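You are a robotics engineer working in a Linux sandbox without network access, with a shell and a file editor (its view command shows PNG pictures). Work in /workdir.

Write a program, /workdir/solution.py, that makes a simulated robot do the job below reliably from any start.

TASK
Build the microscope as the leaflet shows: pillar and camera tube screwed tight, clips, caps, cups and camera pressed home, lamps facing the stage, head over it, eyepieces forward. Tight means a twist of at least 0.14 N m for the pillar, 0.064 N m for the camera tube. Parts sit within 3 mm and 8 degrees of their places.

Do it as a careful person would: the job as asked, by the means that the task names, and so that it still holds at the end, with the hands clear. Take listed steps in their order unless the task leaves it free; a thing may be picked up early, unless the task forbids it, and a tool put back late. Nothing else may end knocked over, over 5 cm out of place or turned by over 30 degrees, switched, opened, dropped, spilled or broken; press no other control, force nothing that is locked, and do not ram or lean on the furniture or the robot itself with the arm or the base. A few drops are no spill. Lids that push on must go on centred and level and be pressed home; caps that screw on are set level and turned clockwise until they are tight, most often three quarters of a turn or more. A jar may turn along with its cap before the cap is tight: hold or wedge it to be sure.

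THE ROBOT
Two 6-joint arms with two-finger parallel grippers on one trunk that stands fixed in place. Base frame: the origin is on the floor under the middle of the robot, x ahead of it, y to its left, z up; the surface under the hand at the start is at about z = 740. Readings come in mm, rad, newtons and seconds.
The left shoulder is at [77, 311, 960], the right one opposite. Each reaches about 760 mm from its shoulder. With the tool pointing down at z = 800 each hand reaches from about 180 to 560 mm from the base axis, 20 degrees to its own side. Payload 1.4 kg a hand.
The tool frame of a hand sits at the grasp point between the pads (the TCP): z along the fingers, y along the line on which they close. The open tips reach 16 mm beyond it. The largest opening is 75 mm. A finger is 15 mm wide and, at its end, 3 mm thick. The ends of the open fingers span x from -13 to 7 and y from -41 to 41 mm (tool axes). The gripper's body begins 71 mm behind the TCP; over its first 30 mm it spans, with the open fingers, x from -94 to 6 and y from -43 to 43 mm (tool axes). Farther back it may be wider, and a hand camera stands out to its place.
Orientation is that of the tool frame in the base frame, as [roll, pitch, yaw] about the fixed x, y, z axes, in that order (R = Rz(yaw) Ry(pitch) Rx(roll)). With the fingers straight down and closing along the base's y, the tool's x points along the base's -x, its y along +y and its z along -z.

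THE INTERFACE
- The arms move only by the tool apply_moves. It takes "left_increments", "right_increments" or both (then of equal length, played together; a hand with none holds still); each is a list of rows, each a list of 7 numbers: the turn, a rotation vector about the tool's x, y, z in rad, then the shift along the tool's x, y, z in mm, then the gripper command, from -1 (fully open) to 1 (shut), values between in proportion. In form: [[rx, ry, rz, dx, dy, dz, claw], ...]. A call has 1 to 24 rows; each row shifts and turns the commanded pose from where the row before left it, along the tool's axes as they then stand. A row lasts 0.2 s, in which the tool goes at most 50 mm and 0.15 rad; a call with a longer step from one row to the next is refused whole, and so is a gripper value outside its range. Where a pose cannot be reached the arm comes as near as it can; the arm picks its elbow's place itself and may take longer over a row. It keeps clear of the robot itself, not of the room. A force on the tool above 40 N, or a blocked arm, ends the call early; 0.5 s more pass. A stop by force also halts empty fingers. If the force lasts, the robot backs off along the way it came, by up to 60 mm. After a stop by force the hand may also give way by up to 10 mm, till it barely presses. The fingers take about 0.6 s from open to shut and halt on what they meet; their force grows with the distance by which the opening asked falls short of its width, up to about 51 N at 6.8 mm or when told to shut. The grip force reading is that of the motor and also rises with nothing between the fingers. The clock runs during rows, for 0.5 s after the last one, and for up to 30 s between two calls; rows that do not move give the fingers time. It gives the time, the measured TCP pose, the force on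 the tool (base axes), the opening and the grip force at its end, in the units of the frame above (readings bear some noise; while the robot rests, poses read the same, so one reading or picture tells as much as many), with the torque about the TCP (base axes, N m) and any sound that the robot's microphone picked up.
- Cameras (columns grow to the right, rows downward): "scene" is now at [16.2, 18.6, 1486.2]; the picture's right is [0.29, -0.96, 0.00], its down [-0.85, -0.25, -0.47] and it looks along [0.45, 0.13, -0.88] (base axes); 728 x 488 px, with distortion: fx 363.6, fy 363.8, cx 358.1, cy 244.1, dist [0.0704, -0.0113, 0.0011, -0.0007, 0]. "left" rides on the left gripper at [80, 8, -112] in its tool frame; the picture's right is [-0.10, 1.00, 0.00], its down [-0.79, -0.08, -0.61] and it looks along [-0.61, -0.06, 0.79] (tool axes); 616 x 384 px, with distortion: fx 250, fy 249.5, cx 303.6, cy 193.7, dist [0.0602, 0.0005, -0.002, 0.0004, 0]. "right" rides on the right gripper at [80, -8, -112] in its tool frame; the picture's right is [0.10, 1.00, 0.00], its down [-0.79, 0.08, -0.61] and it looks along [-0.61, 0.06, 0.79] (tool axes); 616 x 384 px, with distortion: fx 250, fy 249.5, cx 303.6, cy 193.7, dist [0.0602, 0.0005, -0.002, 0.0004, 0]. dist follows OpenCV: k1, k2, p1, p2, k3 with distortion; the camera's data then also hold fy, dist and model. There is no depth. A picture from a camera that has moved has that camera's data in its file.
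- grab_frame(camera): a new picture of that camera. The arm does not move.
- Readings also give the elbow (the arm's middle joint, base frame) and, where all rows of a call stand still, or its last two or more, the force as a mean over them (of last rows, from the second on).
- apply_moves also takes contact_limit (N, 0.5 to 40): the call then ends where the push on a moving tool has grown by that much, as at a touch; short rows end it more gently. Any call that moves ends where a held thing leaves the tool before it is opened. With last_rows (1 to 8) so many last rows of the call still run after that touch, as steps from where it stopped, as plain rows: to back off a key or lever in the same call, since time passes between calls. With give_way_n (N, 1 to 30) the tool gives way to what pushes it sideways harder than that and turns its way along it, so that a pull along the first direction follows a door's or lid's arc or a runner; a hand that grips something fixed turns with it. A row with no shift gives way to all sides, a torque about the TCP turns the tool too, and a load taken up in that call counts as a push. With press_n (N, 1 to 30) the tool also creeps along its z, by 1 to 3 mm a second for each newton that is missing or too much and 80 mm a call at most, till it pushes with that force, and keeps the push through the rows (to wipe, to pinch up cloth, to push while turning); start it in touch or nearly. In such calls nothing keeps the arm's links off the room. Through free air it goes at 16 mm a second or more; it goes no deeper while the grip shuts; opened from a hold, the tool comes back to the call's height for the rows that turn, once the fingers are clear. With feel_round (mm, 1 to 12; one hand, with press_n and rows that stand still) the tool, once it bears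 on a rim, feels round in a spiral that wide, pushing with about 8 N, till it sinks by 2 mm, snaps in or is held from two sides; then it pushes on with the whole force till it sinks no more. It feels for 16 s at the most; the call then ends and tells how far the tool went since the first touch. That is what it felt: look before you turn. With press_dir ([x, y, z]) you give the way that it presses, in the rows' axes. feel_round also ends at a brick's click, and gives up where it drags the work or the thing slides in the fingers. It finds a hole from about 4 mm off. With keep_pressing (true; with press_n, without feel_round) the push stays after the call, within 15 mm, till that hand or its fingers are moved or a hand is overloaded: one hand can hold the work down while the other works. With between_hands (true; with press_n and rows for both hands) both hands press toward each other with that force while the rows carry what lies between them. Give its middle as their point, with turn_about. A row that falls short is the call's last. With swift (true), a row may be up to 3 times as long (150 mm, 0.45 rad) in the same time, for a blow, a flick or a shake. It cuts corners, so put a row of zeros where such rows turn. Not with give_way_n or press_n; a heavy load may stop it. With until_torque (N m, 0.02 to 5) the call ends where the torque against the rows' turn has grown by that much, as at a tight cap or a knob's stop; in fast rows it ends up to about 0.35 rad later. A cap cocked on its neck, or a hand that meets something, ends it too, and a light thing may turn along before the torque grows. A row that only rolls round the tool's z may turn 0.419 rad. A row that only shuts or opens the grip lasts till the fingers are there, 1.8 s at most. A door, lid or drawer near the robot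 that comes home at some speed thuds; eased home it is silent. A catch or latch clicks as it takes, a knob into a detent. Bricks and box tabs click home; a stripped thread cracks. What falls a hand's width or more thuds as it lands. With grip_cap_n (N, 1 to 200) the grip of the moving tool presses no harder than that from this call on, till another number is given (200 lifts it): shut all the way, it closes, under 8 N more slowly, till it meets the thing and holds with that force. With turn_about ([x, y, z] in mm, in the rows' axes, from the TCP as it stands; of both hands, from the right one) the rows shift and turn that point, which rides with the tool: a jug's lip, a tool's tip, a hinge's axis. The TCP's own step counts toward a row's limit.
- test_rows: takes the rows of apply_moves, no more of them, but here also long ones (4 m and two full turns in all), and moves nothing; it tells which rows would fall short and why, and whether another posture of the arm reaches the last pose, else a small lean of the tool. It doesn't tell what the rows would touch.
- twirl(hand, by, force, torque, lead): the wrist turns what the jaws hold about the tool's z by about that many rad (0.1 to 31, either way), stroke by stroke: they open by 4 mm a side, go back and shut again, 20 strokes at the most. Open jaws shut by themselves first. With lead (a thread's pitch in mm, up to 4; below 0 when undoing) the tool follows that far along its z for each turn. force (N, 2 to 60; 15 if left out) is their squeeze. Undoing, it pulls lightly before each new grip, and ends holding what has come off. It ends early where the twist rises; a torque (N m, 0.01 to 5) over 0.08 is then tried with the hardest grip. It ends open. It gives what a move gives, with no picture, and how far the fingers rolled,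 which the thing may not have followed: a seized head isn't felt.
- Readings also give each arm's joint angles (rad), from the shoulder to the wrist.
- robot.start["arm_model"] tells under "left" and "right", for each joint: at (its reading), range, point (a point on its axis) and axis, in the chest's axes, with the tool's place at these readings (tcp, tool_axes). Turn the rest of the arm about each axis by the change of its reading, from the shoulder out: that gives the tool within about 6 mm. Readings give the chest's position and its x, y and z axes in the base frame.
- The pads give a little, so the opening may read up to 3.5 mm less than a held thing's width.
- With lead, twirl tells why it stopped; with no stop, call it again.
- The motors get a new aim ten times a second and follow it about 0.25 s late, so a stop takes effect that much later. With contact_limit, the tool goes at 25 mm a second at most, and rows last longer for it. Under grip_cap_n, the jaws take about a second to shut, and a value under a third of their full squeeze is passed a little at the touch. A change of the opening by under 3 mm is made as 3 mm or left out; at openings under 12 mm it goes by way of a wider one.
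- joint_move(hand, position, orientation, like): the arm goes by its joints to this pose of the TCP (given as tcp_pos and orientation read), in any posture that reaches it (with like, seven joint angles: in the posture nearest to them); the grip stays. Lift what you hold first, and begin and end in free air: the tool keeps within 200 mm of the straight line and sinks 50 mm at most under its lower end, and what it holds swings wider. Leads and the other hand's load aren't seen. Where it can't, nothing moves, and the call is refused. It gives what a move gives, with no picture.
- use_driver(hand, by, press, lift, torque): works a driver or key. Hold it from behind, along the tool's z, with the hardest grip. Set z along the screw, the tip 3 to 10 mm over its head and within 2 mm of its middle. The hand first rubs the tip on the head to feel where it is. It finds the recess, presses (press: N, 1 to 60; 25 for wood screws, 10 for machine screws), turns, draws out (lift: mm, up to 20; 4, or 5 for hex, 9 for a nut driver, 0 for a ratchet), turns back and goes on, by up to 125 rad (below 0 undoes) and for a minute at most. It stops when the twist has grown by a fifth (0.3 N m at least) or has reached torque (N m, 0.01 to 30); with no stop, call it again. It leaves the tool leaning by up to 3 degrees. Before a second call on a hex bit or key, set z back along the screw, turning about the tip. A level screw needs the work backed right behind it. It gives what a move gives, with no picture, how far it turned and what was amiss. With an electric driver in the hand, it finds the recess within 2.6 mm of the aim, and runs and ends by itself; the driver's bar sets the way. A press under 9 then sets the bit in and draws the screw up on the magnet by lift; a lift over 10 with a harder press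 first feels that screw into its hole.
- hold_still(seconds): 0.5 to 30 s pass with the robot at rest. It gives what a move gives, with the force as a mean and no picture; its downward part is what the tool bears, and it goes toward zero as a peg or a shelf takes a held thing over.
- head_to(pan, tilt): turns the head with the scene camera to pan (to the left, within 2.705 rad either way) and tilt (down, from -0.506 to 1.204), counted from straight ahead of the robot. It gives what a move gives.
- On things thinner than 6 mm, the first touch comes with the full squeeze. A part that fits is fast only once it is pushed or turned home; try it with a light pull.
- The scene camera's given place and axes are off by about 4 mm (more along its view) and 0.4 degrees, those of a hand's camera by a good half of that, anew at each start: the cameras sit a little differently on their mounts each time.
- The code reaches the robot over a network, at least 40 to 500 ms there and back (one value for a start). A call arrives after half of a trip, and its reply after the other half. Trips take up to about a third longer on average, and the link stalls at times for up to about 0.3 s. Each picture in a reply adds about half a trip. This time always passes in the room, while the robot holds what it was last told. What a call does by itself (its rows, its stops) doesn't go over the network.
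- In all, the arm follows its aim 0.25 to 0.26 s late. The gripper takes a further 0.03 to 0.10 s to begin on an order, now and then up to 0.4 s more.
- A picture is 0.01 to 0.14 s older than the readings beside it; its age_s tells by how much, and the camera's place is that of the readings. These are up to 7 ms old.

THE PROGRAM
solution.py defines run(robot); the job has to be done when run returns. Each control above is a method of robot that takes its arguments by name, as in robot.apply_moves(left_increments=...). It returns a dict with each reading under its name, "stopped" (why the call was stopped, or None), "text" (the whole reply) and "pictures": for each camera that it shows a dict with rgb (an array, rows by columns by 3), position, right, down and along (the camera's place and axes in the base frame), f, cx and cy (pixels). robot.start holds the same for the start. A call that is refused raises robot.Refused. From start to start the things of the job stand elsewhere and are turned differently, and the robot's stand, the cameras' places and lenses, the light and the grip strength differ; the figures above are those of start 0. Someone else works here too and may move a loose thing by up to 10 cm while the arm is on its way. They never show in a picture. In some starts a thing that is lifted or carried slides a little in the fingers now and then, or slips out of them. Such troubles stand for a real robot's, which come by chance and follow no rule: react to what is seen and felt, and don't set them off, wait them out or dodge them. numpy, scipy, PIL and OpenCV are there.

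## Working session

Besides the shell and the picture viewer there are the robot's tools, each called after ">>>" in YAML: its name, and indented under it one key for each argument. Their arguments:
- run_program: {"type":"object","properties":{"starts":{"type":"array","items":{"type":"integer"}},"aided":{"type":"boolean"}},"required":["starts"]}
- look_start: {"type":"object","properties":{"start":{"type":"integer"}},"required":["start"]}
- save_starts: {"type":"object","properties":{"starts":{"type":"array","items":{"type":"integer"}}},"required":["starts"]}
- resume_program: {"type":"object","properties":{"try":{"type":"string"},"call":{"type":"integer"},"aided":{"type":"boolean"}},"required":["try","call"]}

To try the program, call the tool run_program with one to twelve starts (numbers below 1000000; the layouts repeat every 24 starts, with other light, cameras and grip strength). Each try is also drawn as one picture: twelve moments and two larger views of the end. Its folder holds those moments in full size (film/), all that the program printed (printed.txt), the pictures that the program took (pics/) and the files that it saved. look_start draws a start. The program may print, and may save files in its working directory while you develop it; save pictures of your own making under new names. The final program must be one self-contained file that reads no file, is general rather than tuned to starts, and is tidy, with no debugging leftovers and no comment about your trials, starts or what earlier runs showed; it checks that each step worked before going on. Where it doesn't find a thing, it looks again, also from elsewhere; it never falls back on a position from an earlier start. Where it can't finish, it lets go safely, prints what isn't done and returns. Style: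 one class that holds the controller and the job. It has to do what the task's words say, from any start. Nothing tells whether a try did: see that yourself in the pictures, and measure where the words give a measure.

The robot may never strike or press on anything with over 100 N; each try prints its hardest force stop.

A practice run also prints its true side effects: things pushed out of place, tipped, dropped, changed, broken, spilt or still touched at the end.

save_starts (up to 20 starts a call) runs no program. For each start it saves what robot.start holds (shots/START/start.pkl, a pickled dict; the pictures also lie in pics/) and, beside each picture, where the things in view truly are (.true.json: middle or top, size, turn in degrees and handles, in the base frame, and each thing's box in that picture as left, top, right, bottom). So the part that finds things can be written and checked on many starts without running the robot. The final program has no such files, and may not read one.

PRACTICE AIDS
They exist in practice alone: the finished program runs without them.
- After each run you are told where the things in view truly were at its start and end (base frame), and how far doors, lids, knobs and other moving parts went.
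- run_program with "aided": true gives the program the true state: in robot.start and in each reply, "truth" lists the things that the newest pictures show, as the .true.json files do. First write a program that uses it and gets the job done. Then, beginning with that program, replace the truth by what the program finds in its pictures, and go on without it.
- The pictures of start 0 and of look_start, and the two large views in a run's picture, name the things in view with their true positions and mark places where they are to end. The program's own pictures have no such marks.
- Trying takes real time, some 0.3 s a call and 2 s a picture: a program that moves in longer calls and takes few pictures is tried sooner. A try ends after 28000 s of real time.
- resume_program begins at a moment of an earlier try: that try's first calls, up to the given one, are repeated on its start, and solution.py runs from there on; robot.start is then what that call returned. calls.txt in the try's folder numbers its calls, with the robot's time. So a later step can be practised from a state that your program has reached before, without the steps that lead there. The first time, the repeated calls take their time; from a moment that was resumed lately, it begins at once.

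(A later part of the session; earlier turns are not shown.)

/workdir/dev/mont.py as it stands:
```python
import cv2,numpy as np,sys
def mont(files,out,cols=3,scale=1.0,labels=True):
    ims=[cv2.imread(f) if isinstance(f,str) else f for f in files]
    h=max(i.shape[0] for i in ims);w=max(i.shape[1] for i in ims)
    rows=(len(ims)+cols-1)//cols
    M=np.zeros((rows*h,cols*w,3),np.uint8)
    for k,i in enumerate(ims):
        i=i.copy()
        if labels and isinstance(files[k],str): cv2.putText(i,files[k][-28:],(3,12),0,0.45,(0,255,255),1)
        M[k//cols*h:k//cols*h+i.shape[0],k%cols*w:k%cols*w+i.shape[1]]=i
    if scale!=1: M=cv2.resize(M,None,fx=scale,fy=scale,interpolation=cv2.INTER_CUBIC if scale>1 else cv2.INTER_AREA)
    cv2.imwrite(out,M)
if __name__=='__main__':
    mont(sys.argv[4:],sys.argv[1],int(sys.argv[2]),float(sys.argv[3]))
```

```bash
cd /workdir; cat src/c_parts.py; sed -n 150,247p src/f_belief.py
```

```text
# ---------------------------------------------------------------- the kit

DECK = 22.0
TUBE_AXIS = np.array([0, -math.sin(30 * DEG), math.cos(30 * DEG)])


def ring(inner, outer, height, material, at=(0, 0, 0)):
    return lathe([(r, z, material) for r, z in ((inner, 0), (outer, 0), (outer, height), (inner, height), (inner, 0))], at)


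def socket(x, y, mouth, bore):
    section = [(0, 0), (mouth, 0), (mouth, DECK), (bore, DECK - 2), (bore, DECK - 10), (0, DECK - 10)]
    return lathe([(r, z, BLACK) for r, z in section], (x, y, 0))


def post(x, y, radius, bore, height):
    return lathe([(0, 0, TRAY), (radius, 0, TRAY), (radius, height, TRAY), (bore, height, TRAY), (bore, 6, TRAY),
                  (0, 6, TRAY)], (x, y, 0))


SOCKETS = [(x, 10, 4.4, 2.2) for x in (-22, 22)] + [(x, 22, 6.4, 4.2) for x in (-64, 64)]
GOOSENECK = [(0, 0, 24.5), (0, -0.3, 45.6), (0, -6, 56.7), (0, -20.7, 61.1)]
SHAPES = {
    "base": Shape(
        block((-85, -110, 0), (85, 110, DECK), WHITE), *(socket(*s) for s in SOCKETS),
        lathe([(0, 0, WHITE), (30.3, 0, WHITE), (30.3, DECK, BLACK), (30.2, DECK - 3.5, BLACK), (20.1, DECK - 3.5, WHITE),
               (20.1, DECK - 6.5, WHITE), (13.8, DECK - 6.5, CREAM), (0, DECK - 6.5, CREAM)], (0, -30, 0)),
        lathe([(0, DECK, WHITE), (18, DECK, WHITE), (18, 30, WHITE), (4.2, 30, METAL), (4.2, 40.5, METAL), (0, 40.5, METAL)],
              (0, 75, 0)),
        bores=[s[:3] for s in SOCKETS] + [(0, -30, 30.2)]),
    "filter": Shape(rod((0, 0, 0), (0, 0, 3), 20, BLUE)),
    "plate": Shape(rod((0, 0, 0), (0, 0, 5), 30, BLACK)),
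    "clip": Shape(
        lathe([(r, z, METAL) for r, z in ((0, -8.3), (0.8, -8.3), (1.6, -6.4), (1.6, 0), (5.25, 0), (5.25, 13.2), (4.2, 14.2),
                                          (0, 14.2))]),
        block((-3.6, -38.5, 2.3), (3.6, -4.5, 3.6), METAL), spacing=1.5),
    "lamp": Shape(
        lathe([(0, -11, METAL), (3, -11, METAL), (4, -9.5, METAL), (4, 0, BLACK), (7.3, 0, BLACK), (7.3, 20.5, BLACK),
               (5.2, 24.5, BLACK), (0, 24.5, BLACK)]),
        *(rod(a, b, 2.4, METAL) for a, b in zip(GOOSENECK, GOOSENECK[1:])),
        lathe([(0, 0, BLACK), (4.8, 0, BLACK), (8.5, 6.4, BLACK), (8.5, 20.5, BLACK), (7.3, 20.5, CREAM), (0, 20.5, CREAM)],
              (0, -15.2, 59.7), (0, -math.cos(32 * DEG), -math.sin(32 * DEG))), spacing=2),
    "pillar": Shape(lathe([(r, z, METAL) for r, z in ((0, 13), (4.3, 13), (4.3, 0), (11, 0), (11, 148.8), (9, 150.8),
                                                      (7.2, 150.8), (7.2, 158), (0, 158))])),
    "sleeve": Shape(ring(11.5, 16, 70, BLACK)),
    "arm": Shape(
        ring(11.8, 22.2, 46, WHITE), ring(27, 34.2, 17.5, WHITE, (0, -105.5, 0)),
        block((-17, -58.5, 0), (17, -14, 46), WHITE, 1), block((-15, -76.5, 0), (15, -56, 17.6), WHITE, 1),
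        *(lathe([(0, 17, BLACK), (14.35, 17, BLACK), (14.35, 31, BLACK), (13.3, 32, BLACK), (0, 32, BLACK)],
                (0, -39.4, 26.7), way * X) for way in (1, -1))),
    "cap": Shape(lathe([(r, z, BLACK) for r, z in ((0, 8), (7.3, 8), (7.3, 0), (13, 0), (13, 12.2), (11.1, 16), (0, 16))]),
                 spacing=2),
    "head": Shape(
        lathe([(0, -33, BLACK), (20.5, -33, BLACK), (25, -23, BLACK), (25, 0, WHITE), (32, 0, WHITE), (32, 6, WHITE),
               (29.4, 11, BLACK), (29.4, 23, WHITE), (29.4, 27.4, WHITE), (0, 27.4, WHITE)]),
        block((-28, -26, 27.4), (28, 32, 61), WHITE, 3), block((-45, -56.5, 30), (45, -20.5, 56.5), WHITE, 3),
        lathe([(0, 61, METAL), (10, 61, METAL), (10, 67.5, METAL), (7.2, 67.5, BLACK), (0, 67.5, BLACK)], (0, 8, 0)),
        *(lathe([(r, z, BLACK) for r, z in ((0, -42), (15, -42), (15, 0), (12, 0), (12, -21), (0, -21))],
                (x, -56.4, 82.7), TUBE_AXIS) for x in (-28, 28))),
    "tube": Shape(lathe([(0, 10, BLACK), (10, 10, METAL), (10, 0, METAL), (15, 0, METAL), (15, 13.4, BLACK),
                         (15, 27.1, METAL), (15, 32.1, METAL), (14, 33.1, METAL), (10.2, 33.1, BLACK), (10.2, 39.3, BLACK),
                         (0, 39.3, BLACK)]), spacing=2),
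    "camera": Shape(
        block((-19, -19, 6), (19, 19, 36), BLUE, 2.3), ring(10.4, 15, 6, BLACK), rod((0, 0, 35), (0, 0, 36.1), 9, BLACK),
        spacing=2),
    "eyepiece": Shape(lathe([(0, -19.5, METAL), (11.3, -19.5, METAL), (11.3, 0, BLACK), (14.5, 0, BLACK), (14.5, 23.3, BLACK),
                             (12.5, 23.3, BLACK), (12.5, 26.4, BLACK), (11.2, 27.9, BLACK), (10.2, 27.9, WHITE),
                             (7.1, 27.9, BLACK), (0, 27.9, BLACK)]), spacing=2),
    "cup": Shape(lathe([(r, z, BLACK) for r, z in ((12.4, 0), (15.8, 0), (16.9, 13.5), (12.4, 13.5), (10, 6), (12.4, 5),
                                                   (12.4, 0))]), spacing=2),
    "wide tray": Shape(
        block((-120, -70, 0), (180, 70, 4.5), TRAY), rod((0, 0, 4.5), (0, 0, 14), 15, TRAY),
        rod((-80, 0, 4.5), (-80, 0, 14), 12, TRAY), post(71, 12, 7, 3, 19), post(116, 12, 7, 3, 19),
        post(159, 52, 9.5, 4.6, 21), post(159, -27, 9.5, 4.6, 21), spacing=4),
    "small tray": Shape(block((-170, -68, 0), (40, 52, 4.5), TRAY), ring(26, 32, 42, TRAY, (-100, 0, 0)), spacing=4),
    "leaflet": Shape(solid([(x, y, z) for x, z in ((0, 0), (190, 243), (196, 240), (196, 0)) for y in (-218, 218)], NOTHING), spacing=10),
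}
WEIGHTS = {"head": 0.78, "arm": 0.4, "pillar": 0.27, "sleeve": 0.06, "tube": 0.07, "camera": 0.07, "eyepiece": 0.06, "lamp": 0.03}


def finger(way):
    cuts = [[(x, way * y, z) for x in (7.5, back) for y in (inner, outer)] for z, back, inner, outer in FINGER_SECTIONS]
    return Shape(solid(cuts[0] + cuts[1], HAND), solid(cuts[1] + cuts[2], HAND), solid(sum(cuts[2:], []), HAND), spacing=2)


FINGER_SECTIONS = [(16.2, -3, 0, 3), (-9, -24, 0.1, 6.8), (-36, -58, 2.3, 18.1), (-50, -93, 3.5, 24), (-68, -93, 4.5, 24)]
FINGERS = {way: finger(way) for way in (1, -1)}
GRIPPER = Shape(block((-94, -52, -101), (6, 52, -71), NOTHING), block((-2, -64, -72), (9, 64, -59), NOTHING),
                rod((-44, 0, -100), (-44, 0, -200), 38, NOTHING), block((-10, -14, -140), (98, 14, -127), NOTHING), spacing=50)
LINKS = [Shape(rod((0, 0, -45), (0, 0, length + 45), 52, NOTHING), spacing=50) for length in (264, 252, 74)]
BENCH = Shape(block((0, -600, 0), (1100, -45, 25), NOTHING), block((450, -600, 0), (1100, -60, 120), NOTHING), spacing=50)
TRUNK = Shape(block((-200, -405, 815), (157, 405, 897), NOTHING), rod((0, 0, 897), (0, 0, 1400), 35, NOTHING),
              *(rod((60, y, 897), (60, y, 1000), 55, NOTHING) for y in (300, -300)), spacing=50)


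        thing.holder = None
        self.pin(thing, pose, 0)
        self.loosen(thing, covariance)

    def loosen(self, thing, covariance, step=np.zeros(6)):
        """Allows that a thing has moved against its holder; counted as a step of its middle in the room's axes."""
        own = lever(-thing.shape.middle) @ both(self.pose(thing)).T
        self.covariance[self.span(thing), self.span(thing)] += own @ covariance @ own.T
        thing.pose = thing.pose @ nudged(np.eye(4), own @ step)

    def in_grip(self, part, shift, turn, roll=0):
        """The covariance of a step of a held part's middle, for deviations at the pinched point in the tool's axes.

        A part that is held by a thin round stem may also roll about it."""
        pose, on_stem = self.pose(part), part.kind in ("clip", "lamp") and np.hypot(*part.pinched[:2]) < 1
        moves = lever(pose[:3, :3] @ (part.shape.middle - part.pinched))
        slides, rolls = moves @ both(self.pose(part.holder)), moves[:, 3:] @ pose[:3, 2] * roll * DEG * on_stem
        return slides @ doubt(shift, turn) @ slides.T + np.outer(rolls, rolls)

    def pin(self, thing, pose, covariance):
        """Sets a thing's pose against its holder afresh; the covariance is that of a step in its own frame."""
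        span, thing.pose = self.span(thing), pose
        self.covariance[span] = self.covariance[:, span] = 0
        self.covariance[span, span] = covariance

    def hand_over(self, thing, holder):
        """From now on a thing rides with another holder."""
        (pose, slopes), (base, base_slopes), span = self.locate(thing), self.locate(holder), self.span(thing)
        change = np.eye(len(self.covariance))
        change[span] = both(pose).T @ (slopes - lever(pose[:3, 3] - base[:3, 3]) @ base_slopes)
        self.covariance = change @ self.covariance @ change.T
        thing.holder, thing.pose = holder, inverse(base) @ pose

    def update(self, slopes, information, gradient, floor):
        """Takes in evidence on the step that slopes stand for, which is never better than floor."""
        shared = self.covariance @ slopes.T
        gain = shared @ np.linalg.inv(np.eye(len(slopes)) + information @ (slopes @ shared + floor))
        change = gain @ gradient
        self.covariance -= gain @ information @ shared.T
        self.covariance = (self.covariance + self.covariance.T) / 2
        self.errors += change[:FIRST["things"]]
        for thing in self.things:
            thing.pose = thing.pose @ nudged(np.eye(4), change[self.span(thing)])

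    def constrain(self, slopes, wanted, deviation):
        """Takes in that the steps which slopes stand for have these values."""
        information = np.diag(1 / np.broadcast_to(deviation, len(slopes)) ** 2)
        self.update(slopes, information, information @ wanted, 0)

    def between(self, thing, other, point):
        """The slopes of a thing's step against another thing or a hand, taken at a point of the room."""
        (a, slopes), (b, other_slopes) = self.locate(thing), self.locate(other)
        return lever(point - a[:3, 3]) @ slopes - lever(point - b[:3, 3]) @ other_slopes

    def scene(self, *hands):
        """The shapes and poses of all things, then of the four fingers, then of the rest of the robot."""
        fingers, rest = [], [(TRUNK, np.eye(4))]
        for hand in hands or SIDE:
            tool, joints = self.pose(hand), apply(self.foot(hand), skeleton(hand, self.posture(hand))[1])
            fingers += [(FINGERS[way], tool @ frame(way * self.width[hand] / 2 * Y)) for way in (1, -1)]
            rest += [(link, frame(a, rot(swing(Z, b - a)))) for link, a, b in zip(LINKS, joints[1:], joints[2:])]
            rest.append((GRIPPER, tool))
        return [(thing.shape, self.pose(thing)) for thing in self.things] + fingers + rest

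    def observe(self, name, picture, thing, least=0.42, extra=None):
        """Fits a thing, or with thing = 0 or 1 a finger of the camera's hand, and learns from it if it fits.

        Gives the share of its edges that were found, or None if it is out of sight. With extra, the thing may have
        moved by a step of that covariance, and nothing is learnt: the share comes with their number and the step."""
        scene, (camera, camera_slopes) = self.scene(), self.camera(name, picture)
        if isinstance(thing, Thing):
            index, (pose, slopes) = self.things.index(thing), self.locate(thing)
        else:
            index, (tool, slopes) = len(self.things) + 2 * list(SIDE).index(name) + thing, self.locate(name)
            pose = scene[index][1]
            slopes = lever(pose[:3, 3] - tool[:3, 3]) @ slopes
        shape = scene[index][0]
        slopes = slopes - lever(pose[:3, 3] - camera[:3, 3]) @ camera_slopes
        sight = apply(pose, shape.middle) - camera[:3, 3]
        blur = 0.2 + 0.12 * np.linalg.norm(sight) / picture.lens[0, 0]
        floor = doubt(blur, blur / shape.radius / DEG)
        floor[:3, :3] += np.outer(sight, sight) * (blur / shape.radius) ** 2
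        to_origin = lever(-pose[:3, :3] @ shape.middle)
        floor = to_origin @ floor @ to_origin.T
        prior = slopes @ self.covariance @ slopes.T + floor + (0 if extra is None else to_origin @ extra @ to_origin.T)
        fit = align(picture, camera, scene, index, prior)
        if fit is None:
            return None
        step, information, gradient, share, count = fit
        if extra is not None:
            return share, count, lever(pose[:3, :3] @ shape.middle) @ step
        if step @ np.linalg.solve(prior, step) > 40:
            return 0.0
        if share > least:
            self.update(slopes, information, gradient, floor)
        return share
```

```bash
cd /workdir; cat src/g_grips.py; cat dev/harness.py
```

```text
# ---------------------------------------------------------------- how the parts are held, and where they go

ROUND = {"filter", "plate", "pillar", "sleeve", "cap", "tube", "eyepiece", "cup"}
SWIVELS = {"clip", "lamp", "arm", "head"}
STEP = 7.5 * DEG
TIP, PAD = [(2.2, 14), (5, 13.7)], [(2, 11), (0, 5), (-4, 0)]
CORNERS = np.array([(7.5, 0, 16.2), (2.2, 0, 16.2), (-7, 0, 16.2)])


def around(point, width, cost, depths, count=1, axis=Z):
    """Handles across a round piece, in so many directions; the point may be given by its height on the part's axis.

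    A depth is the x and z of a point of the pads, or the way up of a part that is taken with the fingertips on the table."""
    point = np.array(point) if np.ndim(point) else point * Z
    return [(point, rot(2 * math.pi * i / count * axis) @ cross(axis, X), width, cost, depths) for i in range(count)]


def across(point, closing, width, cost, depths=PAD):
    return [(np.array(point), way * closing, width, cost, depths) for way in (1, -1)]


HANDLES = {
    "filter": around(1.5, 40, 0, [Z]),
    "plate": around(2.5, 60, 0, [Z]),
    "clip": around(9.5, 10.8, 0, TIP, 24) + around(11.7, 10.8, 0, TIP, 24) + around(5, 10.8, 0.5, TIP, 12)
    + across((0, -13, 3), Z, 1, 1, TIP) + across((0, -28, 3), Z, 1, 1.2, TIP)
    + [h for z in range(9, 18) for h in across(z * Z, Y, 10.8, -0.8, [X, -X])],
    "lamp": around(13.5, 14.6, 0, TIP, 24) + around(8.5, 14.6, 0, [(2.2, 15)], 24)
    + across((0, -26.6, 52.6), rot(32 * DEG * X) @ Z, 17, 1.5, TIP) + around(35, 4.8, 1.2, TIP, 24),
    "pillar": around(70, 22, 0.2, PAD[1:]) + around(100, 22, 0, PAD[1:]) + around(130, 22, 0.1, PAD[1:]),
    "sleeve": around(45, 32, 0, PAD[1:]) + around(58, 32, 0.1, PAD[:2]),
    "arm": around(34, 44.4, 0.2, PAD, 24) + around(22, 44.4, 0.2, PAD[1:], 24) + across((0, -39.4, 28), X, 64, 0.3)
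    + [h for a in range(-90, 91, 45) for h in across(rot(a * DEG * Z) @ [0, -30.6, 10] - 105.5 * Y, rot(a * DEG * Z) @ Y, 7.2, 3, PAD[:1])],
    "cap": around(7.5, 26, 0, TIP + PAD[:1]) + around(10, 26, 0.5, TIP),
    "head": [h for y, z, cost in ((-9, 44, 0), (-3, 46, 0.2), (7, 47, 0.7), (18, 48, 1.5), (4, 37, 0.5)) for h in across((0, y, z), X, 56, cost)]
    + around(17, 58.8, 0.3, PAD[:2], 24) + around(-11, 50, 5, PAD[:2], 24)
    + [h for x in (-1, 1) for h in across((37 * x, -38.5, 42), Y, 36, 2) + across((37 * x, -40, 43.2), Z, 26.5, 2)
       + around([28 * x, -56.4, 82.7] - 12 * TUBE_AXIS, 30, 7, PAD[:2], 12, TUBE_AXIS)],
    "tube": around(17, 30, 0, PAD) + around(25, 30, 0.1, PAD[:2]) + around(9, 30, 0.5, PAD[:1]),
    "camera": around(22, 38, 0, PAD) + around(29, 38, 0.1, TIP + PAD[:2]),
    "eyepiece": around(13, 29, 0, PAD) + around(18, 29, 0.3, TIP),
    "cup": around(8, 32.9, 0, TIP + PAD[:1]) + around(9.5, 32.9, 2, [(2.2, 19)]) + around(8.5, 32.9, 4, [(2.2, 23)]),
}
TOPS = {"plate": (5, 22), "filter": (3, 12), "clip": (14.2, 0), "cap": (16, 8), "camera": (36, 18), "cup": (13.5, 26)}


class Grips:
    """The ways to pinch one kind of part: the tool's pose in the part's frame, the pinched point, width and cost,
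    and by how much the fingers open beyond that width to come at it."""

    def __init__(self, kind):
        found, shape = [], SHAPES[kind]
        for point, closing, width, cost, depths in HANDLES[kind]:
            for tilt in np.arange(-24, 24) * STEP:
                down = rot(tilt * closing) @ unit(cross(closing, cross(closing, Z if abs(closing[2]) < 0.99 else X)))
                axes = np.column_stack([cross(closing, down), closing, down])
                for x, z in depths if len(depths[0]) == 2 else self.flush(shape, axes, point, depths):
                    found.append((frame(point - axes @ [x, 0, z], axes), point, width, cost + 0.02 * max(z - 5, 0)))
        tools, points, widths, costs = (np.array(column, float) for column in zip(*found))
        if kind == "clip":
            post = spread(np.linalg.inv(tools), np.outer(np.arange(0.1, 13.2, 0.2), Z))
            bite = 0.2 * ((np.abs(post[..., 0]) < 7.2) & (post[..., 2] < 16.2)).sum(1)
            costs += 0.8 * np.maximum(5.5 - bite, 0) * (widths > 5)
        kept = self.room(shape, tools, widths) > -0.3
        tools, points, widths, costs, spares = tools[kept], points[kept], widths[kept], costs[kept], np.array([7, 10, 14])
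        room = np.array([np.minimum(*(self.room(shape, tools @ frame(-back * Z), np.minimum(widths + spare, 75)) for back in (0, 12)))
                         for spare in spares])
        room = np.minimum(np.minimum.accumulate(np.where(room < spares[:, None] / 2 - 0.6, room, 4)), 3.5)
        risk = np.where(room > 0.3, 3 / (np.abs(room) + 0.5) - 0.75, np.inf) + 0.06 * (14 - spares[:, None])
        kept = np.isfinite(risk.min(0))
        self.tools, self.points, self.widths = tools[kept], points[kept], widths[kept]
        self.costs, self.spares = (costs + risk.min(0))[kept], spares[risk.argmin(0)][kept]
        self.weak = ((self.points - self.tools[:, :3, 3]) * self.tools[:, :3, 2]).sum(1) > 17

    @staticmethod
    def room(shape, tools, widths):
        """The least gap between a shape and the gripper at each of these poses and openings."""
        inside = spread(tools, BALLS[:, :3] + widths[:, None, None] * BALLS[:, 4:] * Y)
        gaps = np.array([shape.distance(points) for points in inside.swapaxes(0, 1)]).T
        return (gaps - BALLS[:, 3] - 4.3 * (BALLS[:, 2] < -60)).min(1)

    @staticmethod
    def flush(shape, axes, point, ups):
        """The points of the pads that take a part so that the fingers end level with its underside."""
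        for up in ups:
            if up @ axes[:, 2] < -0.6:
                corner = min(CORNERS, key=lambda corner: up @ axes @ corner + 1e-3 * abs(corner[0] - 2))
                yield (corner + (((point - shape.cloud) @ up).max() - 0.8) * up @ axes)[::2]

    @classmethod
    @functools.cache
    def of(cls, kind):
        return cls(kind)


def about_z(pose, angles):
    return pose @ frames(np.zeros(3), spin(2, angles))


def twins(kind, pose):
    """The poses that a part may be taken to have when it has this one, as far as they are of use for a grip."""
    if kind not in ROUND:
        return about_z(pose, np.arange(4 if kind == "camera" else 1) * math.pi / 2)
    if abs(pose[2, 2]) > 0.7:
        return about_z(pose, np.arange(24) * 2 * STEP)
    return about_z(pose, math.atan2(pose[2, 1], pose[2, 0]) + np.array([0, math.pi]))


class Seat:
    """Where a part goes on another and how it is made fast.

    It slides in by entry, of which it goes free under a light push; it finds its way in from catch off, may then
    lean by so many degrees, and is let go at drop above its place."""

    def __init__(self, kind, on, place, entry, free, catch, lean, fit=None, axes=None, drop=0.0):
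        self.kind, self.on, self.pose, self.fit = kind, on, frame(place, axes), fit
        self.entry, self.free, self.catch, self.lean, self.drop = entry, free, catch, lean, drop
        self.parent, self.part, self.fast = None, None, False


def leaflet_steps():
    """The seats in the leaflet's order. Each names the kind of part that bears it."""
    lean, aim = spin(0, 30 * DEG), math.atan2(64, 52)
    return [
        [Seat("filter", "base", (0, -30, DECK - 6.5), 6.5, 1.2, 1, 0.3, drop=2.2)],
        [Seat("plate", "base", (0, -30, DECK - 3.5), 3.5, 0.8, 1, 0.3, drop=2.7)],
        [Seat("clip", "base", (x, 10, DECK), 8.3, 4.8, 1, 1.5, "press") for x in (-22, 22)],
        [Seat("lamp", "base", (way * 64, 22, DECK), 11, 5, 1.2, 3, None, spin(2, -way * aim)) for way in (-1, 1)],
        [Seat("pillar", "base", (0, 75, 30), 10.5, 4, 1.2, 0.3, "screw")],
        [Seat("sleeve", "pillar", (0, 0, 0), 158, 5, 3, 0.5)],
        [Seat("arm", "pillar", (0, 0, 70), 88, 5, 3, 1.2)],
        [Seat("cap", "pillar", (0, 0, 150.8), 7.2, 3, 1.2, 1, "press")],
        [Seat("head", "arm", (0, -105.5, 17.5), 33, 7, 3.5, 0.7)],
        [Seat("tube", "head", (0, 8, 61), 6.5, 3, 1.2, 0.5, "screw")],
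        [Seat("camera", "tube", (0, 0, 33.1), 6.2, 3, 1.2, 1, "press")],
        [Seat("eyepiece", "head", (x, -56.4, 82.7), 19.5, 5, 1.2, 1.5, None, lean) for x in (-28, 28)],
        [Seat("cup", "eyepiece", (0, 0, 23.3), 4.6, 2, 1.2, 2, "press") for _ in range(2)]]


def resting(kind, up, place=(0, 0), yaw=0.0):
    """The pose of a part that is laid on the table with this direction of its own upward, its middle over a place."""
    shape, axes = SHAPES[kind], spin(2, yaw) @ rot(swing(up, Z) if up[2] > -0.999 else math.pi * X)
    for _ in range(4):
        down, (normals, depths) = -axes[2], shape.hull
        with np.errstate(divide="ignore"):
            face = normals[np.where(normals @ down > 0, depths / (normals @ down), np.inf).argmin()]
        axes = rot(swing(axes @ face, -Z)) @ axes
    return frame([*(place - (axes @ shape.middle)[:2]), TABLE - (shape.cloud @ axes[2]).min()], axes)


RESTS = {kind: [Z] for kind in HANDLES}
RESTS.update(clip=[X, -X], lamp=[X, -X], tube=[Z, X], eyepiece=[Z, X], camera=[Z, X])


import sys,os,glob,json,pickle,time,importlib.util,traceback
os.environ['OMP_NUM_THREADS']=os.environ['OPENBLAS_NUM_THREADS']='1'
import numpy as np, cv2
cv2.setNumThreads(1)
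def load():
    src=''.join(open(f).read() for f in sorted(glob.glob('/workdir/src/[a-z]_*.py')))
    open('prog.py','w').write(src); spec=importlib.util.spec_from_file_location('prog',os.path.abspath('prog.py')); m=importlib.util.module_from_spec(spec); sys.modules['prog']=m; spec.loader.exec_module(m); return m
sys.path.insert(0,'/workdir/dev'); P=load(); np.set_printoptions(precision=1,suppress=True,linewidth=220)
class Tap:
    def __init__(s,robot): s.r=robot; s.n=0; s.start=robot.start; s.Refused=robot.Refused; s.sounds=[]; s.truth=None
    def __getattr__(s,k):
        f=getattr(s.r,k)
        def g(**kw):
            s.n+=1; r=f(**kw)
            for l in r['text'].split('\n'):
                if any(w in l.lower() for w in('sound','click','thud','crack','hear')): s.sounds.append(l); LOG.write('   SOUND %d %s %s\n'%(s.n,l,r.get('heard')))
            if r.get('truth'): s.truth=r['truth']
            if 'reach' in r['text']: LOG.write('   REACH %d %s\n'%(s.n,[l for l in r['text'].split('\n') if 'reach' in l]))
            if r.get('stopped'): LOG.write('   STOP %d %s\n'%(s.n,r['stopped']))
            return r
        return g
LOG=open('log.txt','w',buffering=1); JL=open('joints.txt','w',buffering=1); os.makedirs('seen',exist_ok=True)
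def fmt(w):
    if isinstance(w,np.ndarray) and w.shape==(6,): return '[%.1f %.1f %.1f|%.1f %.1f %.1f]'%(*w[:3],*np.degrees(w[3:]))
    if isinstance(w,(float,np.floating)): return '%.2f'%w
    if isinstance(w,(list,tuple)): return '('+' '.join(map(fmt,w))+')'
    return str(w)
SH={id(v):k for k,v in P.SHAPES.items()}
def dump(obj,f):
    p=pickle.Pickler(open(f,'wb')); p.persistent_id=lambda o:SH.get(id(o)) if isinstance(o,P.Shape) else None; p.dump(obj)
def undump(f):
    u=pickle.Unpickler(open(f,'rb')); u.persistent_load=lambda k:P.SHAPES[k]; return u.load()
class Dev(P.Builder):
    def note(s,*w): LOG.write('%d '%s.robot.n+' '.join(map(fmt,w))+s.err+'\n'); s.err=''
    err=''
    def spy(s,hand):
        if not AIDED: return ''
        if not s.robot.truth: s.robot.grab_frame(camera=hand)
        return [(x['name'][-6:],x['centre'][2],x['yaw']) for x in s.things() if x['name'] in('pillar','camera tube','microscope head','focus arm') and x['centre'][2]>840]
    def spy_on(s,part):
        if s.robot.truth: s.against(part)
        return ''
    def things(s): T=s.robot.truth or []; return T['things'] if isinstance(T,dict) else T
    def look(s,name,*a,**k):
        s.robot.truth=None; n=s.robot.n+1
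        try: return super().look(name,*a,**k)
        finally:
            p=s.view.picture
            if a and s.robot.truth: s.against(a[-1] if a[-1].holder is not None or a[0].holder is None else a[0])
            dump((s.view.name,p.rgb,p.lens,p.distortion,p.read,s.belief),'seen/%d.pkl'%n)
            if AIDED: TRUTH[n]=s.things()
    def miss(s,t,T):
        B=s.belief; m=P.apply(B.pose(t),t.shape.middle); c=[x for x in T if NAMES.get(x['name'])==t.kind]
        if not c: return None
        x=min(c,key=lambda x:np.linalg.norm(m-x['centre'])); return m-x['centre'],x
    def against(s,t):
        B=s.belief; T=s.things(); e,b=s.miss(t,T),s.miss(t.seat.parent if t.seat else B.things[1],T)
        if e: s.err=' ~%s t%.0f/%s y%s z%s'%((e[0]-(b[0] if b else 0)).round(1),P.angle(B.pose(t)[:3,2],P.Z)/P.DEG,e[1]['tilt'],e[1]['yaw'],e[1]['centre'][2])
    def search(s,everywhere):
        s.note('SEARCH',everywhere,[t.kind for t in s.belief.things if t.lost]); n=s.robot.n; lost=[t for t in s.belief.things if t.lost]; super().search(everywhere); P.TRACE.clear()
        T=[x for k,v in TRUTH.items() if k>n for x in v]; b=s.miss(s.belief.things[1],T); out=[]
        for t in lost:
            e=None if t.lost else s.miss(t,T)
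            if t.lost or (e and np.linalg.norm(e[0]-(b[0] if b else 0))>7): out.append(t.kind+(' LOST' if t.lost else str(e[0].round())))
        import resource; s.note('SEARCHED',out,'MB',resource.getrusage(0).ru_maxrss//1024); s.save('search')
    def play(s,hand,aims,**k):
        try: super().play(hand,aims,**k)
        finally:
            r=s.belief.read[hand]; JL.write('%d %s lag %s fr %s tcp %s w %.1f f %s\n'%(s.robot.n,hand[0],((P.backward(hand,s.aim[hand])-r-s.lead(hand,r))*1e3).round(),(s.friction(hand,r)*1e3).round(),s.belief.pose(hand)[:3,3],s.belief.width[hand],np.array(s.reply[hand+'_wrist_force'])))
        if time.time()>T0+s.limit*60 or os.path.getsize('/workdir/tmp/crashes')>=s.crashes: raise SystemExit
    limit=999; crashes=7
    def save(s,tag):
        dump((s.robot.n,{k:v for k,v in s.__dict__.items() if k not in('robot','view','reply','setbacks')}),'state_%d.pkl'%s.robot.n); pickle.dump(TRUTH,open('truth.pkl','wb'))
        s.note('== SAVED',tag,'clock %.0f cpu %.0f real %.0f'%(s.reply['clock'],time.process_time(),time.time()-T0))
    def restore(s,f):
        s.robot.n,d=undump(f); s.__dict__.update(d); s.drift={h:20 for h in P.SIDE}; s.take(s.robot.start)
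    def achieve(s,seat):
        if seat.kind in s.skip and seat.part is None: return None
        n=s.robot.n
        try: why=super().achieve(seat)
        except Exception:
            LOG.write('CRASH '+traceback.format_exc()); why='crash'; open('/workdir/tmp/crashes','a').write('x')
            try: s.recover()
            except Exception: LOG.write('CRASH '+traceback.format_exc())
        if s.robot.n>n or why: s.note('== FAILED' if why else '== DONE',seat.kind,why or ''); s.save(seat.kind)
        return why if seat.kind in('pillar','sleeve','arm','head') and seat.part is None else None
    skip=()
TRUTH={}; T0=time.time(); AIDED=False
NAMES={'microscope base':'base','blue filter':'filter','stage plate':'plate','spot lamp':'lamp','spacer sleeve':'sleeve','focus arm':'arm','microscope head':'head','eyepiece':'eyepiece','stage clip':'clip','pillar':'pillar','pillar cap':'cap','camera tube':'tube','microscope camera':'camera','eye cup':'cup'}
```

```bash
cd /workdir; cat dev/show.py | head -40; cat dev/lib.py | head -30; ls runs | tail -15; grep -h "confirm clip\|confirm lamp" runs/035_start14/log.txt | head -30
```

```text
"show.py RUN call[:kind] ... -> tmp/m.png (crops round the kind, or whole)"
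import sys,os,glob,pickle,importlib.util
from lib import *
import lib; sys.modules['prog']=lib
def undump(f):
    u=pickle.Unpickler(open(f,'rb')); u.persistent_load=lambda k:SHAPES[k]; return u.load()
def seen(run,n):
    name,rgb,K,D,read,B=undump(f'{run}/seen/{n}.pkl'); p=Picture(dict(rgb=rgb,f=K[0,0],fy=K[1,1],cx=K[0,2],cy=K[1,2],dist=D,position=read[:3,3],right=read[:3,0],down=read[:3,1],along=read[:3,2])); return name,p,B
def rundir(a): return sorted(glob.glob('/workdir/runs/*'))[-1] if a=='-' else glob.glob('/workdir/runs/*'+a)[-1]
if __name__=='__main__':
    run=rundir(sys.argv[1]); ims=[]; S=int(os.environ.get('S',330))
    for a in sys.argv[2:]:
        n,_,k=a.partition(':'); name,p,B=seen(run,n); C=B.camera(name,p)[0]; sc=B.scene(); raw=k.endswith('!'); k=k.rstrip('!'); z=1
        if '*' in k: k,z=k.split('*'); z=float(z)
        if k:
            ts=[t for t in B.things if t.kind==k]; c=apply(B.pose(name),np.zeros(3)) if name in SIDE else C[:3,3]; t=min(ts,key=lambda t:np.linalg.norm(B.pose(t)[:3,3]-c))
            m=apply(inverse(C)@B.pose(t),t.shape.middle); u=p.project(m); r=z*(t.shape.radius+14)*p.lens[0,0]/m[2]; box=(u[0]-r,u[1]-r,u[0]+r,u[1]+r)
            im=overlay(p,C,sc,[] if raw else range(len(B.things)),zoom=S/2/r,box=box,flip=name!='scene')
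        else: im=overlay(p,C,sc,[] if raw else range(len(B.things)),zoom=1,flip=name!='scene')
        cv2.putText(im,n,(3,14),0,0.5,(0,255,255),1); ims.append(im)
    mont(ims,'/workdir/tmp/m.png',min(len(ims),int(os.environ.get('C',4))))
import glob,pickle,json,sys,time
_src=''.join(open(f).read() for f in sorted(glob.glob('/workdir/src/[a-z]_*.py')))
open('/workdir/tmp/_all.py','w').write(_src)
exec(compile(_src,'/workdir/tmp/_all.py','exec'))
np.set_printoptions(precision=2,suppress=True,linewidth=200)
from mont import mont
def overlay(pic,camera,scene,idx=None,zoom=3,box=None,flip=True,size=None,alledges=False):
    pts=[]
    for i in (range(len(scene)) if idx is None else idx):
        if alledges:
            sh,po=scene[i]; seen=inverse(camera)@po; p,_,ex=sh.outline(inverse(seen)[:3,3]); p=apply(seen,p[ex]); p=p[p[:,2]>15]
            if len(p):
                far=np.linalg.norm(p,axis=1); p=p[cast(scene,camera,p/far[:,None])[0]>far-1.2]; pts+=[(u,(0,255,255)) for u in pic.project(p)]
            continue
        e=Edges(pic,camera,scene,i)
        if e.count:
            e.measure(3)
            t,w=e.match(np.zeros(e.count),0.9)
            pts+=[(u,(0,255,0) if k>0.5*w0 else (0,0,255)) for u,k,w0 in zip(e.pixels,w,e.weight)]
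    if box=='auto':
        P=np.array([u for u,_ in pts]) if pts else np.array([[0,0],[615,383.]]); c=(P.min(0)+P.max(0))/2; r=(P.max(0)-P.min(0)).max()/2+12
        box=(c[0]-r,c[1]-r,c[0]+r,c[1]+r); zoom=(size or 400)/(2*r)
    if box is None: box=(0,0,pic.width,pic.height)
    W,H=int(round((box[2]-box[0])*zoom)),int(round((box[3]-box[1])*zoom))
    M=np.array([[-zoom,0,zoom*box[2]],[0,-zoom,zoom*box[3]]],float) if flip else np.array([[zoom,0,-zoom*box[0]],[0,zoom,-zoom*box[1]]],float)
    im=cv2.warpAffine(pic.rgb[...,::-1],M,(W,H),flags=cv2.INTER_CUBIC); im=(255*(im/255.)**0.75).astype(np.uint8)
    for u,c in pts:
        v=M[:,:2]@u+M[:,2]; cv2.circle(im,(int(v[0]*16),int(v[1]*16)),18,c,-1,cv2.LINE_AA,4)
    return im
def truth_pose(t,shape):
033_start6
033_start8
034_start1
035_start10
035_start11
035_start14
035_start15
035_start19
035_start20
035_start21
035_start22
035_start23
035_start4
035_start5
035_start9
305 confirm clip 0.76 [-0.   0.1 -0. ] tilt 0.31 yaw 0.53 ~[-0.4  2.8 -0.3] t0/0 y-79.0 z765.0
392 confirm clip 0.61 [ 0.  -0.1 -0.3] tilt 0.33 yaw -13.07 ~[-0.4 -0.2 -0.7] t0/0 y-103.0 z765.0
411 confirm clip 0.62 [-0.1  0.1 -0.2] tilt 0.78 yaw -2.30 ~[-0.7 -0.3  0.5] t1/0 y-92.0 z764.0
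470 confirm lamp 0.81 [-0.1  0.3  0.1] tilt 2.76 yaw -27.95 ~[ 0.8 -1.1 -0.4] t3/3 y-70.0 z788.0
493 confirm lamp 0.84 [0.  0.9 0.1] tilt 3.97 yaw -3.52 ~[-0.3  0.1  0.1] t4/4 y-43.0 z787.0
797 confirm lamp 0.80 [ 0.2 -0.1 -0.4] tilt 1.24 yaw 178.58 ~[ 0.9  0.7 -0.1] t1/1 y34.0 z788.0
816 confirm lamp 0.53 [ 0.1 -0.1 -0.2] tilt 0.76 yaw 98.82
837 confirm lamp 0.83 [ 0.2  0.9 -0.4] tilt 3.07 yaw 29.76 ~[-0.5 -0.5 -1.1] t3/4 y-111.0 z788.0
889 confirm lamp 0.61 [ 0.5  0.9 -0.1] tilt 3.72 yaw -0.04 ~[-10.2  -3.9  -0.9] t4/4 y-180.0 z788.0
```

```bash
cd /workdir; sed -n 60,190p src/d_picture.py
```

```text
    """The visible edges of one thing of a scene, and the picture's contrast across each of them."""

    STEP = 0.5

    def __init__(self, picture, camera, scene, index, most=360):
        shape, pose = scene[index]
        self.picture = picture
        seen = inverse(camera) @ pose
        points, directions, exists = shape.outline(inverse(seen)[:3, 3])
        inside = apply(seen, points)
        pixels = picture.project(inside)
        tangents = picture.project(inside + 0.2 * directions @ seen[:3, :3].T) - pixels
        sight = np.linalg.norm(tangents, axis=1) * inside[:, 2] / (0.2 * picture.lens[0, 0])
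        ids = np.flatnonzero(exists & (inside[:, 2] > 20) & picture.contains(pixels, 3) & (sight > 0.25))
        ids = ids[np.linspace(0, len(ids) - 1, min(len(ids), 3 * most)).astype(int)]
        self.count = 0
        if not len(ids):
            return
        far = np.linalg.norm(inside[ids], axis=1)
        ids = ids[cast(scene, camera, inside[ids] / far[:, None])[0] > far - 1.2]
        if not len(ids):
            return
        normals = unit(tangents[ids])[:, ::-1] * [1, -1]
        far = np.linalg.norm(inside[ids], axis=1)
        beside = np.concatenate([pixels[ids] + way * normals for way in (-1.6, -0.3, 0.3, 1.6)])
        depth, material, owner = (v.reshape(4, -1) for v in cast(scene, camera, picture.rays(beside)))
        sharp = (material[1] != material[2]) | (np.abs(depth[1] - depth[2]) > 6)
        sharp |= (material[0] != material[3]) & (ids >= len(points) - len(shape.ridges))
        thin = (material[0] == material[3]) & (material[1] != material[2])
        before, after = np.where(thin, material[1], material[0]), np.where(thin, material[2], material[3])
        contrast = COLOURS[after] - COLOURS[before]
        hidden = ((owner != index) & (owner >= 0) & ((depth < far - 2) | (material == NOTHING))).any(0)
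        keep = sharp & ~hidden & (owner == index).any(0) & (np.linalg.norm(contrast, axis=1) > 45)
        keep = np.flatnonzero(keep)
        keep = keep[np.linspace(0, len(keep) - 1, min(len(keep), most)).astype(int)]
        self.ids, self.count = ids[keep], len(keep)
        self.points, self.pixels, self.normals = points[self.ids], pixels[self.ids], normals[keep]
        self.shiny = ((before == METAL) | (after == METAL))[keep] & ((before != BLACK) & (after != BLACK))[keep]
        self.weight = np.where(self.shiny, 0.5, 1.0)
        self.contrast, self.before, self.after = contrast[keep], before[keep], after[keep]

    def measure(self, reach):
        """Samples the picture across each edge, so many pixels to both sides."""
        self.reach, contrast, before, after = reach, self.contrast, self.before, self.after
        self.offsets = np.arange(-self.reach, self.reach + 0.01, self.STEP)
        steps = np.arange(-self.reach - 1, self.reach + 1.01, self.STEP)
        line = self.pixels[:, None] + steps[None, :, None] * self.normals[:, None]
        sideways = self.normals[:, None, ::-1] * [0.8, -0.8]
        colours = (self.picture.sample(line + sideways) + self.picture.sample(line - sideways)) / 2
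        change = colours[:, 4:] - colours[:, :-4]
        level = (colours[:, 4:] + colours[:, :-4]).mean(2) / 2
        response = np.einsum("nsc,nc->ns", change, unit(contrast))
        grey = change.sum(2) / math.sqrt(3)
        green = (change @ [-0.75, 0.65, 0.1]) * ((after == MAT).astype(float) - (before == MAT))[:, None]
        on_mat = ((after == MAT) | (before == MAT))[:, None]
        shiny = np.where(on_mat, np.maximum(2.0 * green + 0.45 * np.abs(grey), 0),
                         0.8 * np.where(((before == WHITE) | (after == WHITE))[:, None], response, np.abs(grey)))
        response = np.where(self.shiny[:, None], shiny, response) * self.picture.contains(line[:, 2:-2])
        clearness = np.maximum(response, 0) / (0.25 * level + 25)
        self.strength = np.clip((clearness - 0.1) / 0.45, 0, 1)
        left, middle, right = response[:, :-2], response[:, 1:-1], response[:, 2:]
        peak = (middle > left) & (middle >= right)
        self.peaks = self.offsets[1:-1] + self.STEP * np.clip((right - left) / np.maximum(
            2 * (2 * middle - left - right), 1e-9), -0.5, 0.5)
        self.belief = peak * self.strength[:, 1:-1] * (0.6 + 0.4 * np.minimum(clearness[:, 1:-1] / 2, 1))

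    def score(self, moves):
        """How well the edges fit when each is moved along its normal; one row of moves per guess."""
        columns = np.rint((moves + self.reach) / self.STEP).astype(int)
        found = self.strength[np.arange(self.count), np.clip(columns, 0, len(self.offsets) - 1)]
        return (found * (np.abs(moves) <= self.reach)) @ self.weight / self.weight.sum()

    def match(self, moves, spread):
        """For each edge, where the picture has it and how sure that is, given that it is expected at moves."""
        likely = self.belief * np.exp(-0.5 * ((self.peaks - moves[:, None]) / spread) ** 2)
        total = likely.sum(1)
        return (likely * self.peaks).sum(1) / np.maximum(total, 1e-9), self.weight * total / (total + 0.15)

    def motion(self, camera, pose):
        """Where the edges lie along their normals for these poses, and how that changes with a step of the thing."""
        world = apply(pose, self.points)
        inside = (world - camera[:3, 3]) @ camera[:3, :3]
        pixels = self.picture.project(inside)
        slopes = np.stack([((self.picture.project(inside + 0.05 * axis) - pixels) * self.normals).sum(1) / 0.05
                           for axis in (X, Y, Z)], 1) @ camera[:3, :3].T
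        return ((pixels - self.pixels) * self.normals).sum(1), np.hstack([slopes, cross(world - pose[:3, 3], slopes)])


def search(edges, slopes, prior):
    """The step, drawn from a wide prior, under which the edges fit best."""
    random, root = np.random.default_rng(0), np.linalg.cholesky(prior)
    middle, scatter, best = np.zeros(6), np.eye(6), np.zeros((1, 6))
    for _ in range(8):
        guesses = np.vstack([best, middle + random.standard_normal((700, 6)) @ scatter.T])
        merit = edges.score(guesses @ (slopes @ root).T) - 0.004 * (guesses ** 2).sum(1)
        best = guesses[np.argsort(-merit)[:24]]
        middle, scatter = best[:5].mean(0), np.linalg.cholesky(np.cov(best.T) + 2e-4 * np.eye(6))
    return root @ best[0]


def align(picture, camera, scene, index, prior):
    """Fits a thing's edges, given the covariance of its pose against the camera.

    Gives the step to where it is seen, the information in the picture about that step with its gradient,
    and the share and the number of its edges that were found; None if too little of it is in view."""
    shape, start = scene[index]
    scene, step, stiff = list(scene), np.zeros(6), np.linalg.inv(prior)
    edges = Edges(picture, camera, scene, index)
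    if edges.count < 14:
        return None
    slopes = edges.motion(camera, start)[1]
    doubt = math.sqrt(np.percentile(((slopes @ prior) * slopes).sum(1), 85))
    if doubt > 1.7:
        edges.measure(min(round(3 * doubt) + 2, 45))
        step = search(edges, slopes, prior)
    for spreads in ([(2.5, 1.8, 1.3)] if doubt > 4 else []) + [(1.6, 1.2, 0.9, 0.8)]:
        if step.any():
            scene[index] = shape, nudged(start, step)
            edges = Edges(picture, camera, scene, index)
            if edges.count < 14:
                return step, np.zeros((6, 6)), np.zeros(6), 0.0, 0.0
        edges.measure(round(3 * spreads[0]))
        for width in spreads:
            moves, slopes = edges.motion(camera, nudged(start, step))
            found, weight = edges.match(moves, width)
            information = slopes.T @ (slopes * weight[:, None]) / width ** 2
            gradient = slopes.T @ (weight * (found - moves)) / width ** 2 + information @ step
            step = np.linalg.solve(stiff + information, gradient)
    return step, information, gradient, weight.sum() / edges.weight.sum(), weight.sum()
```

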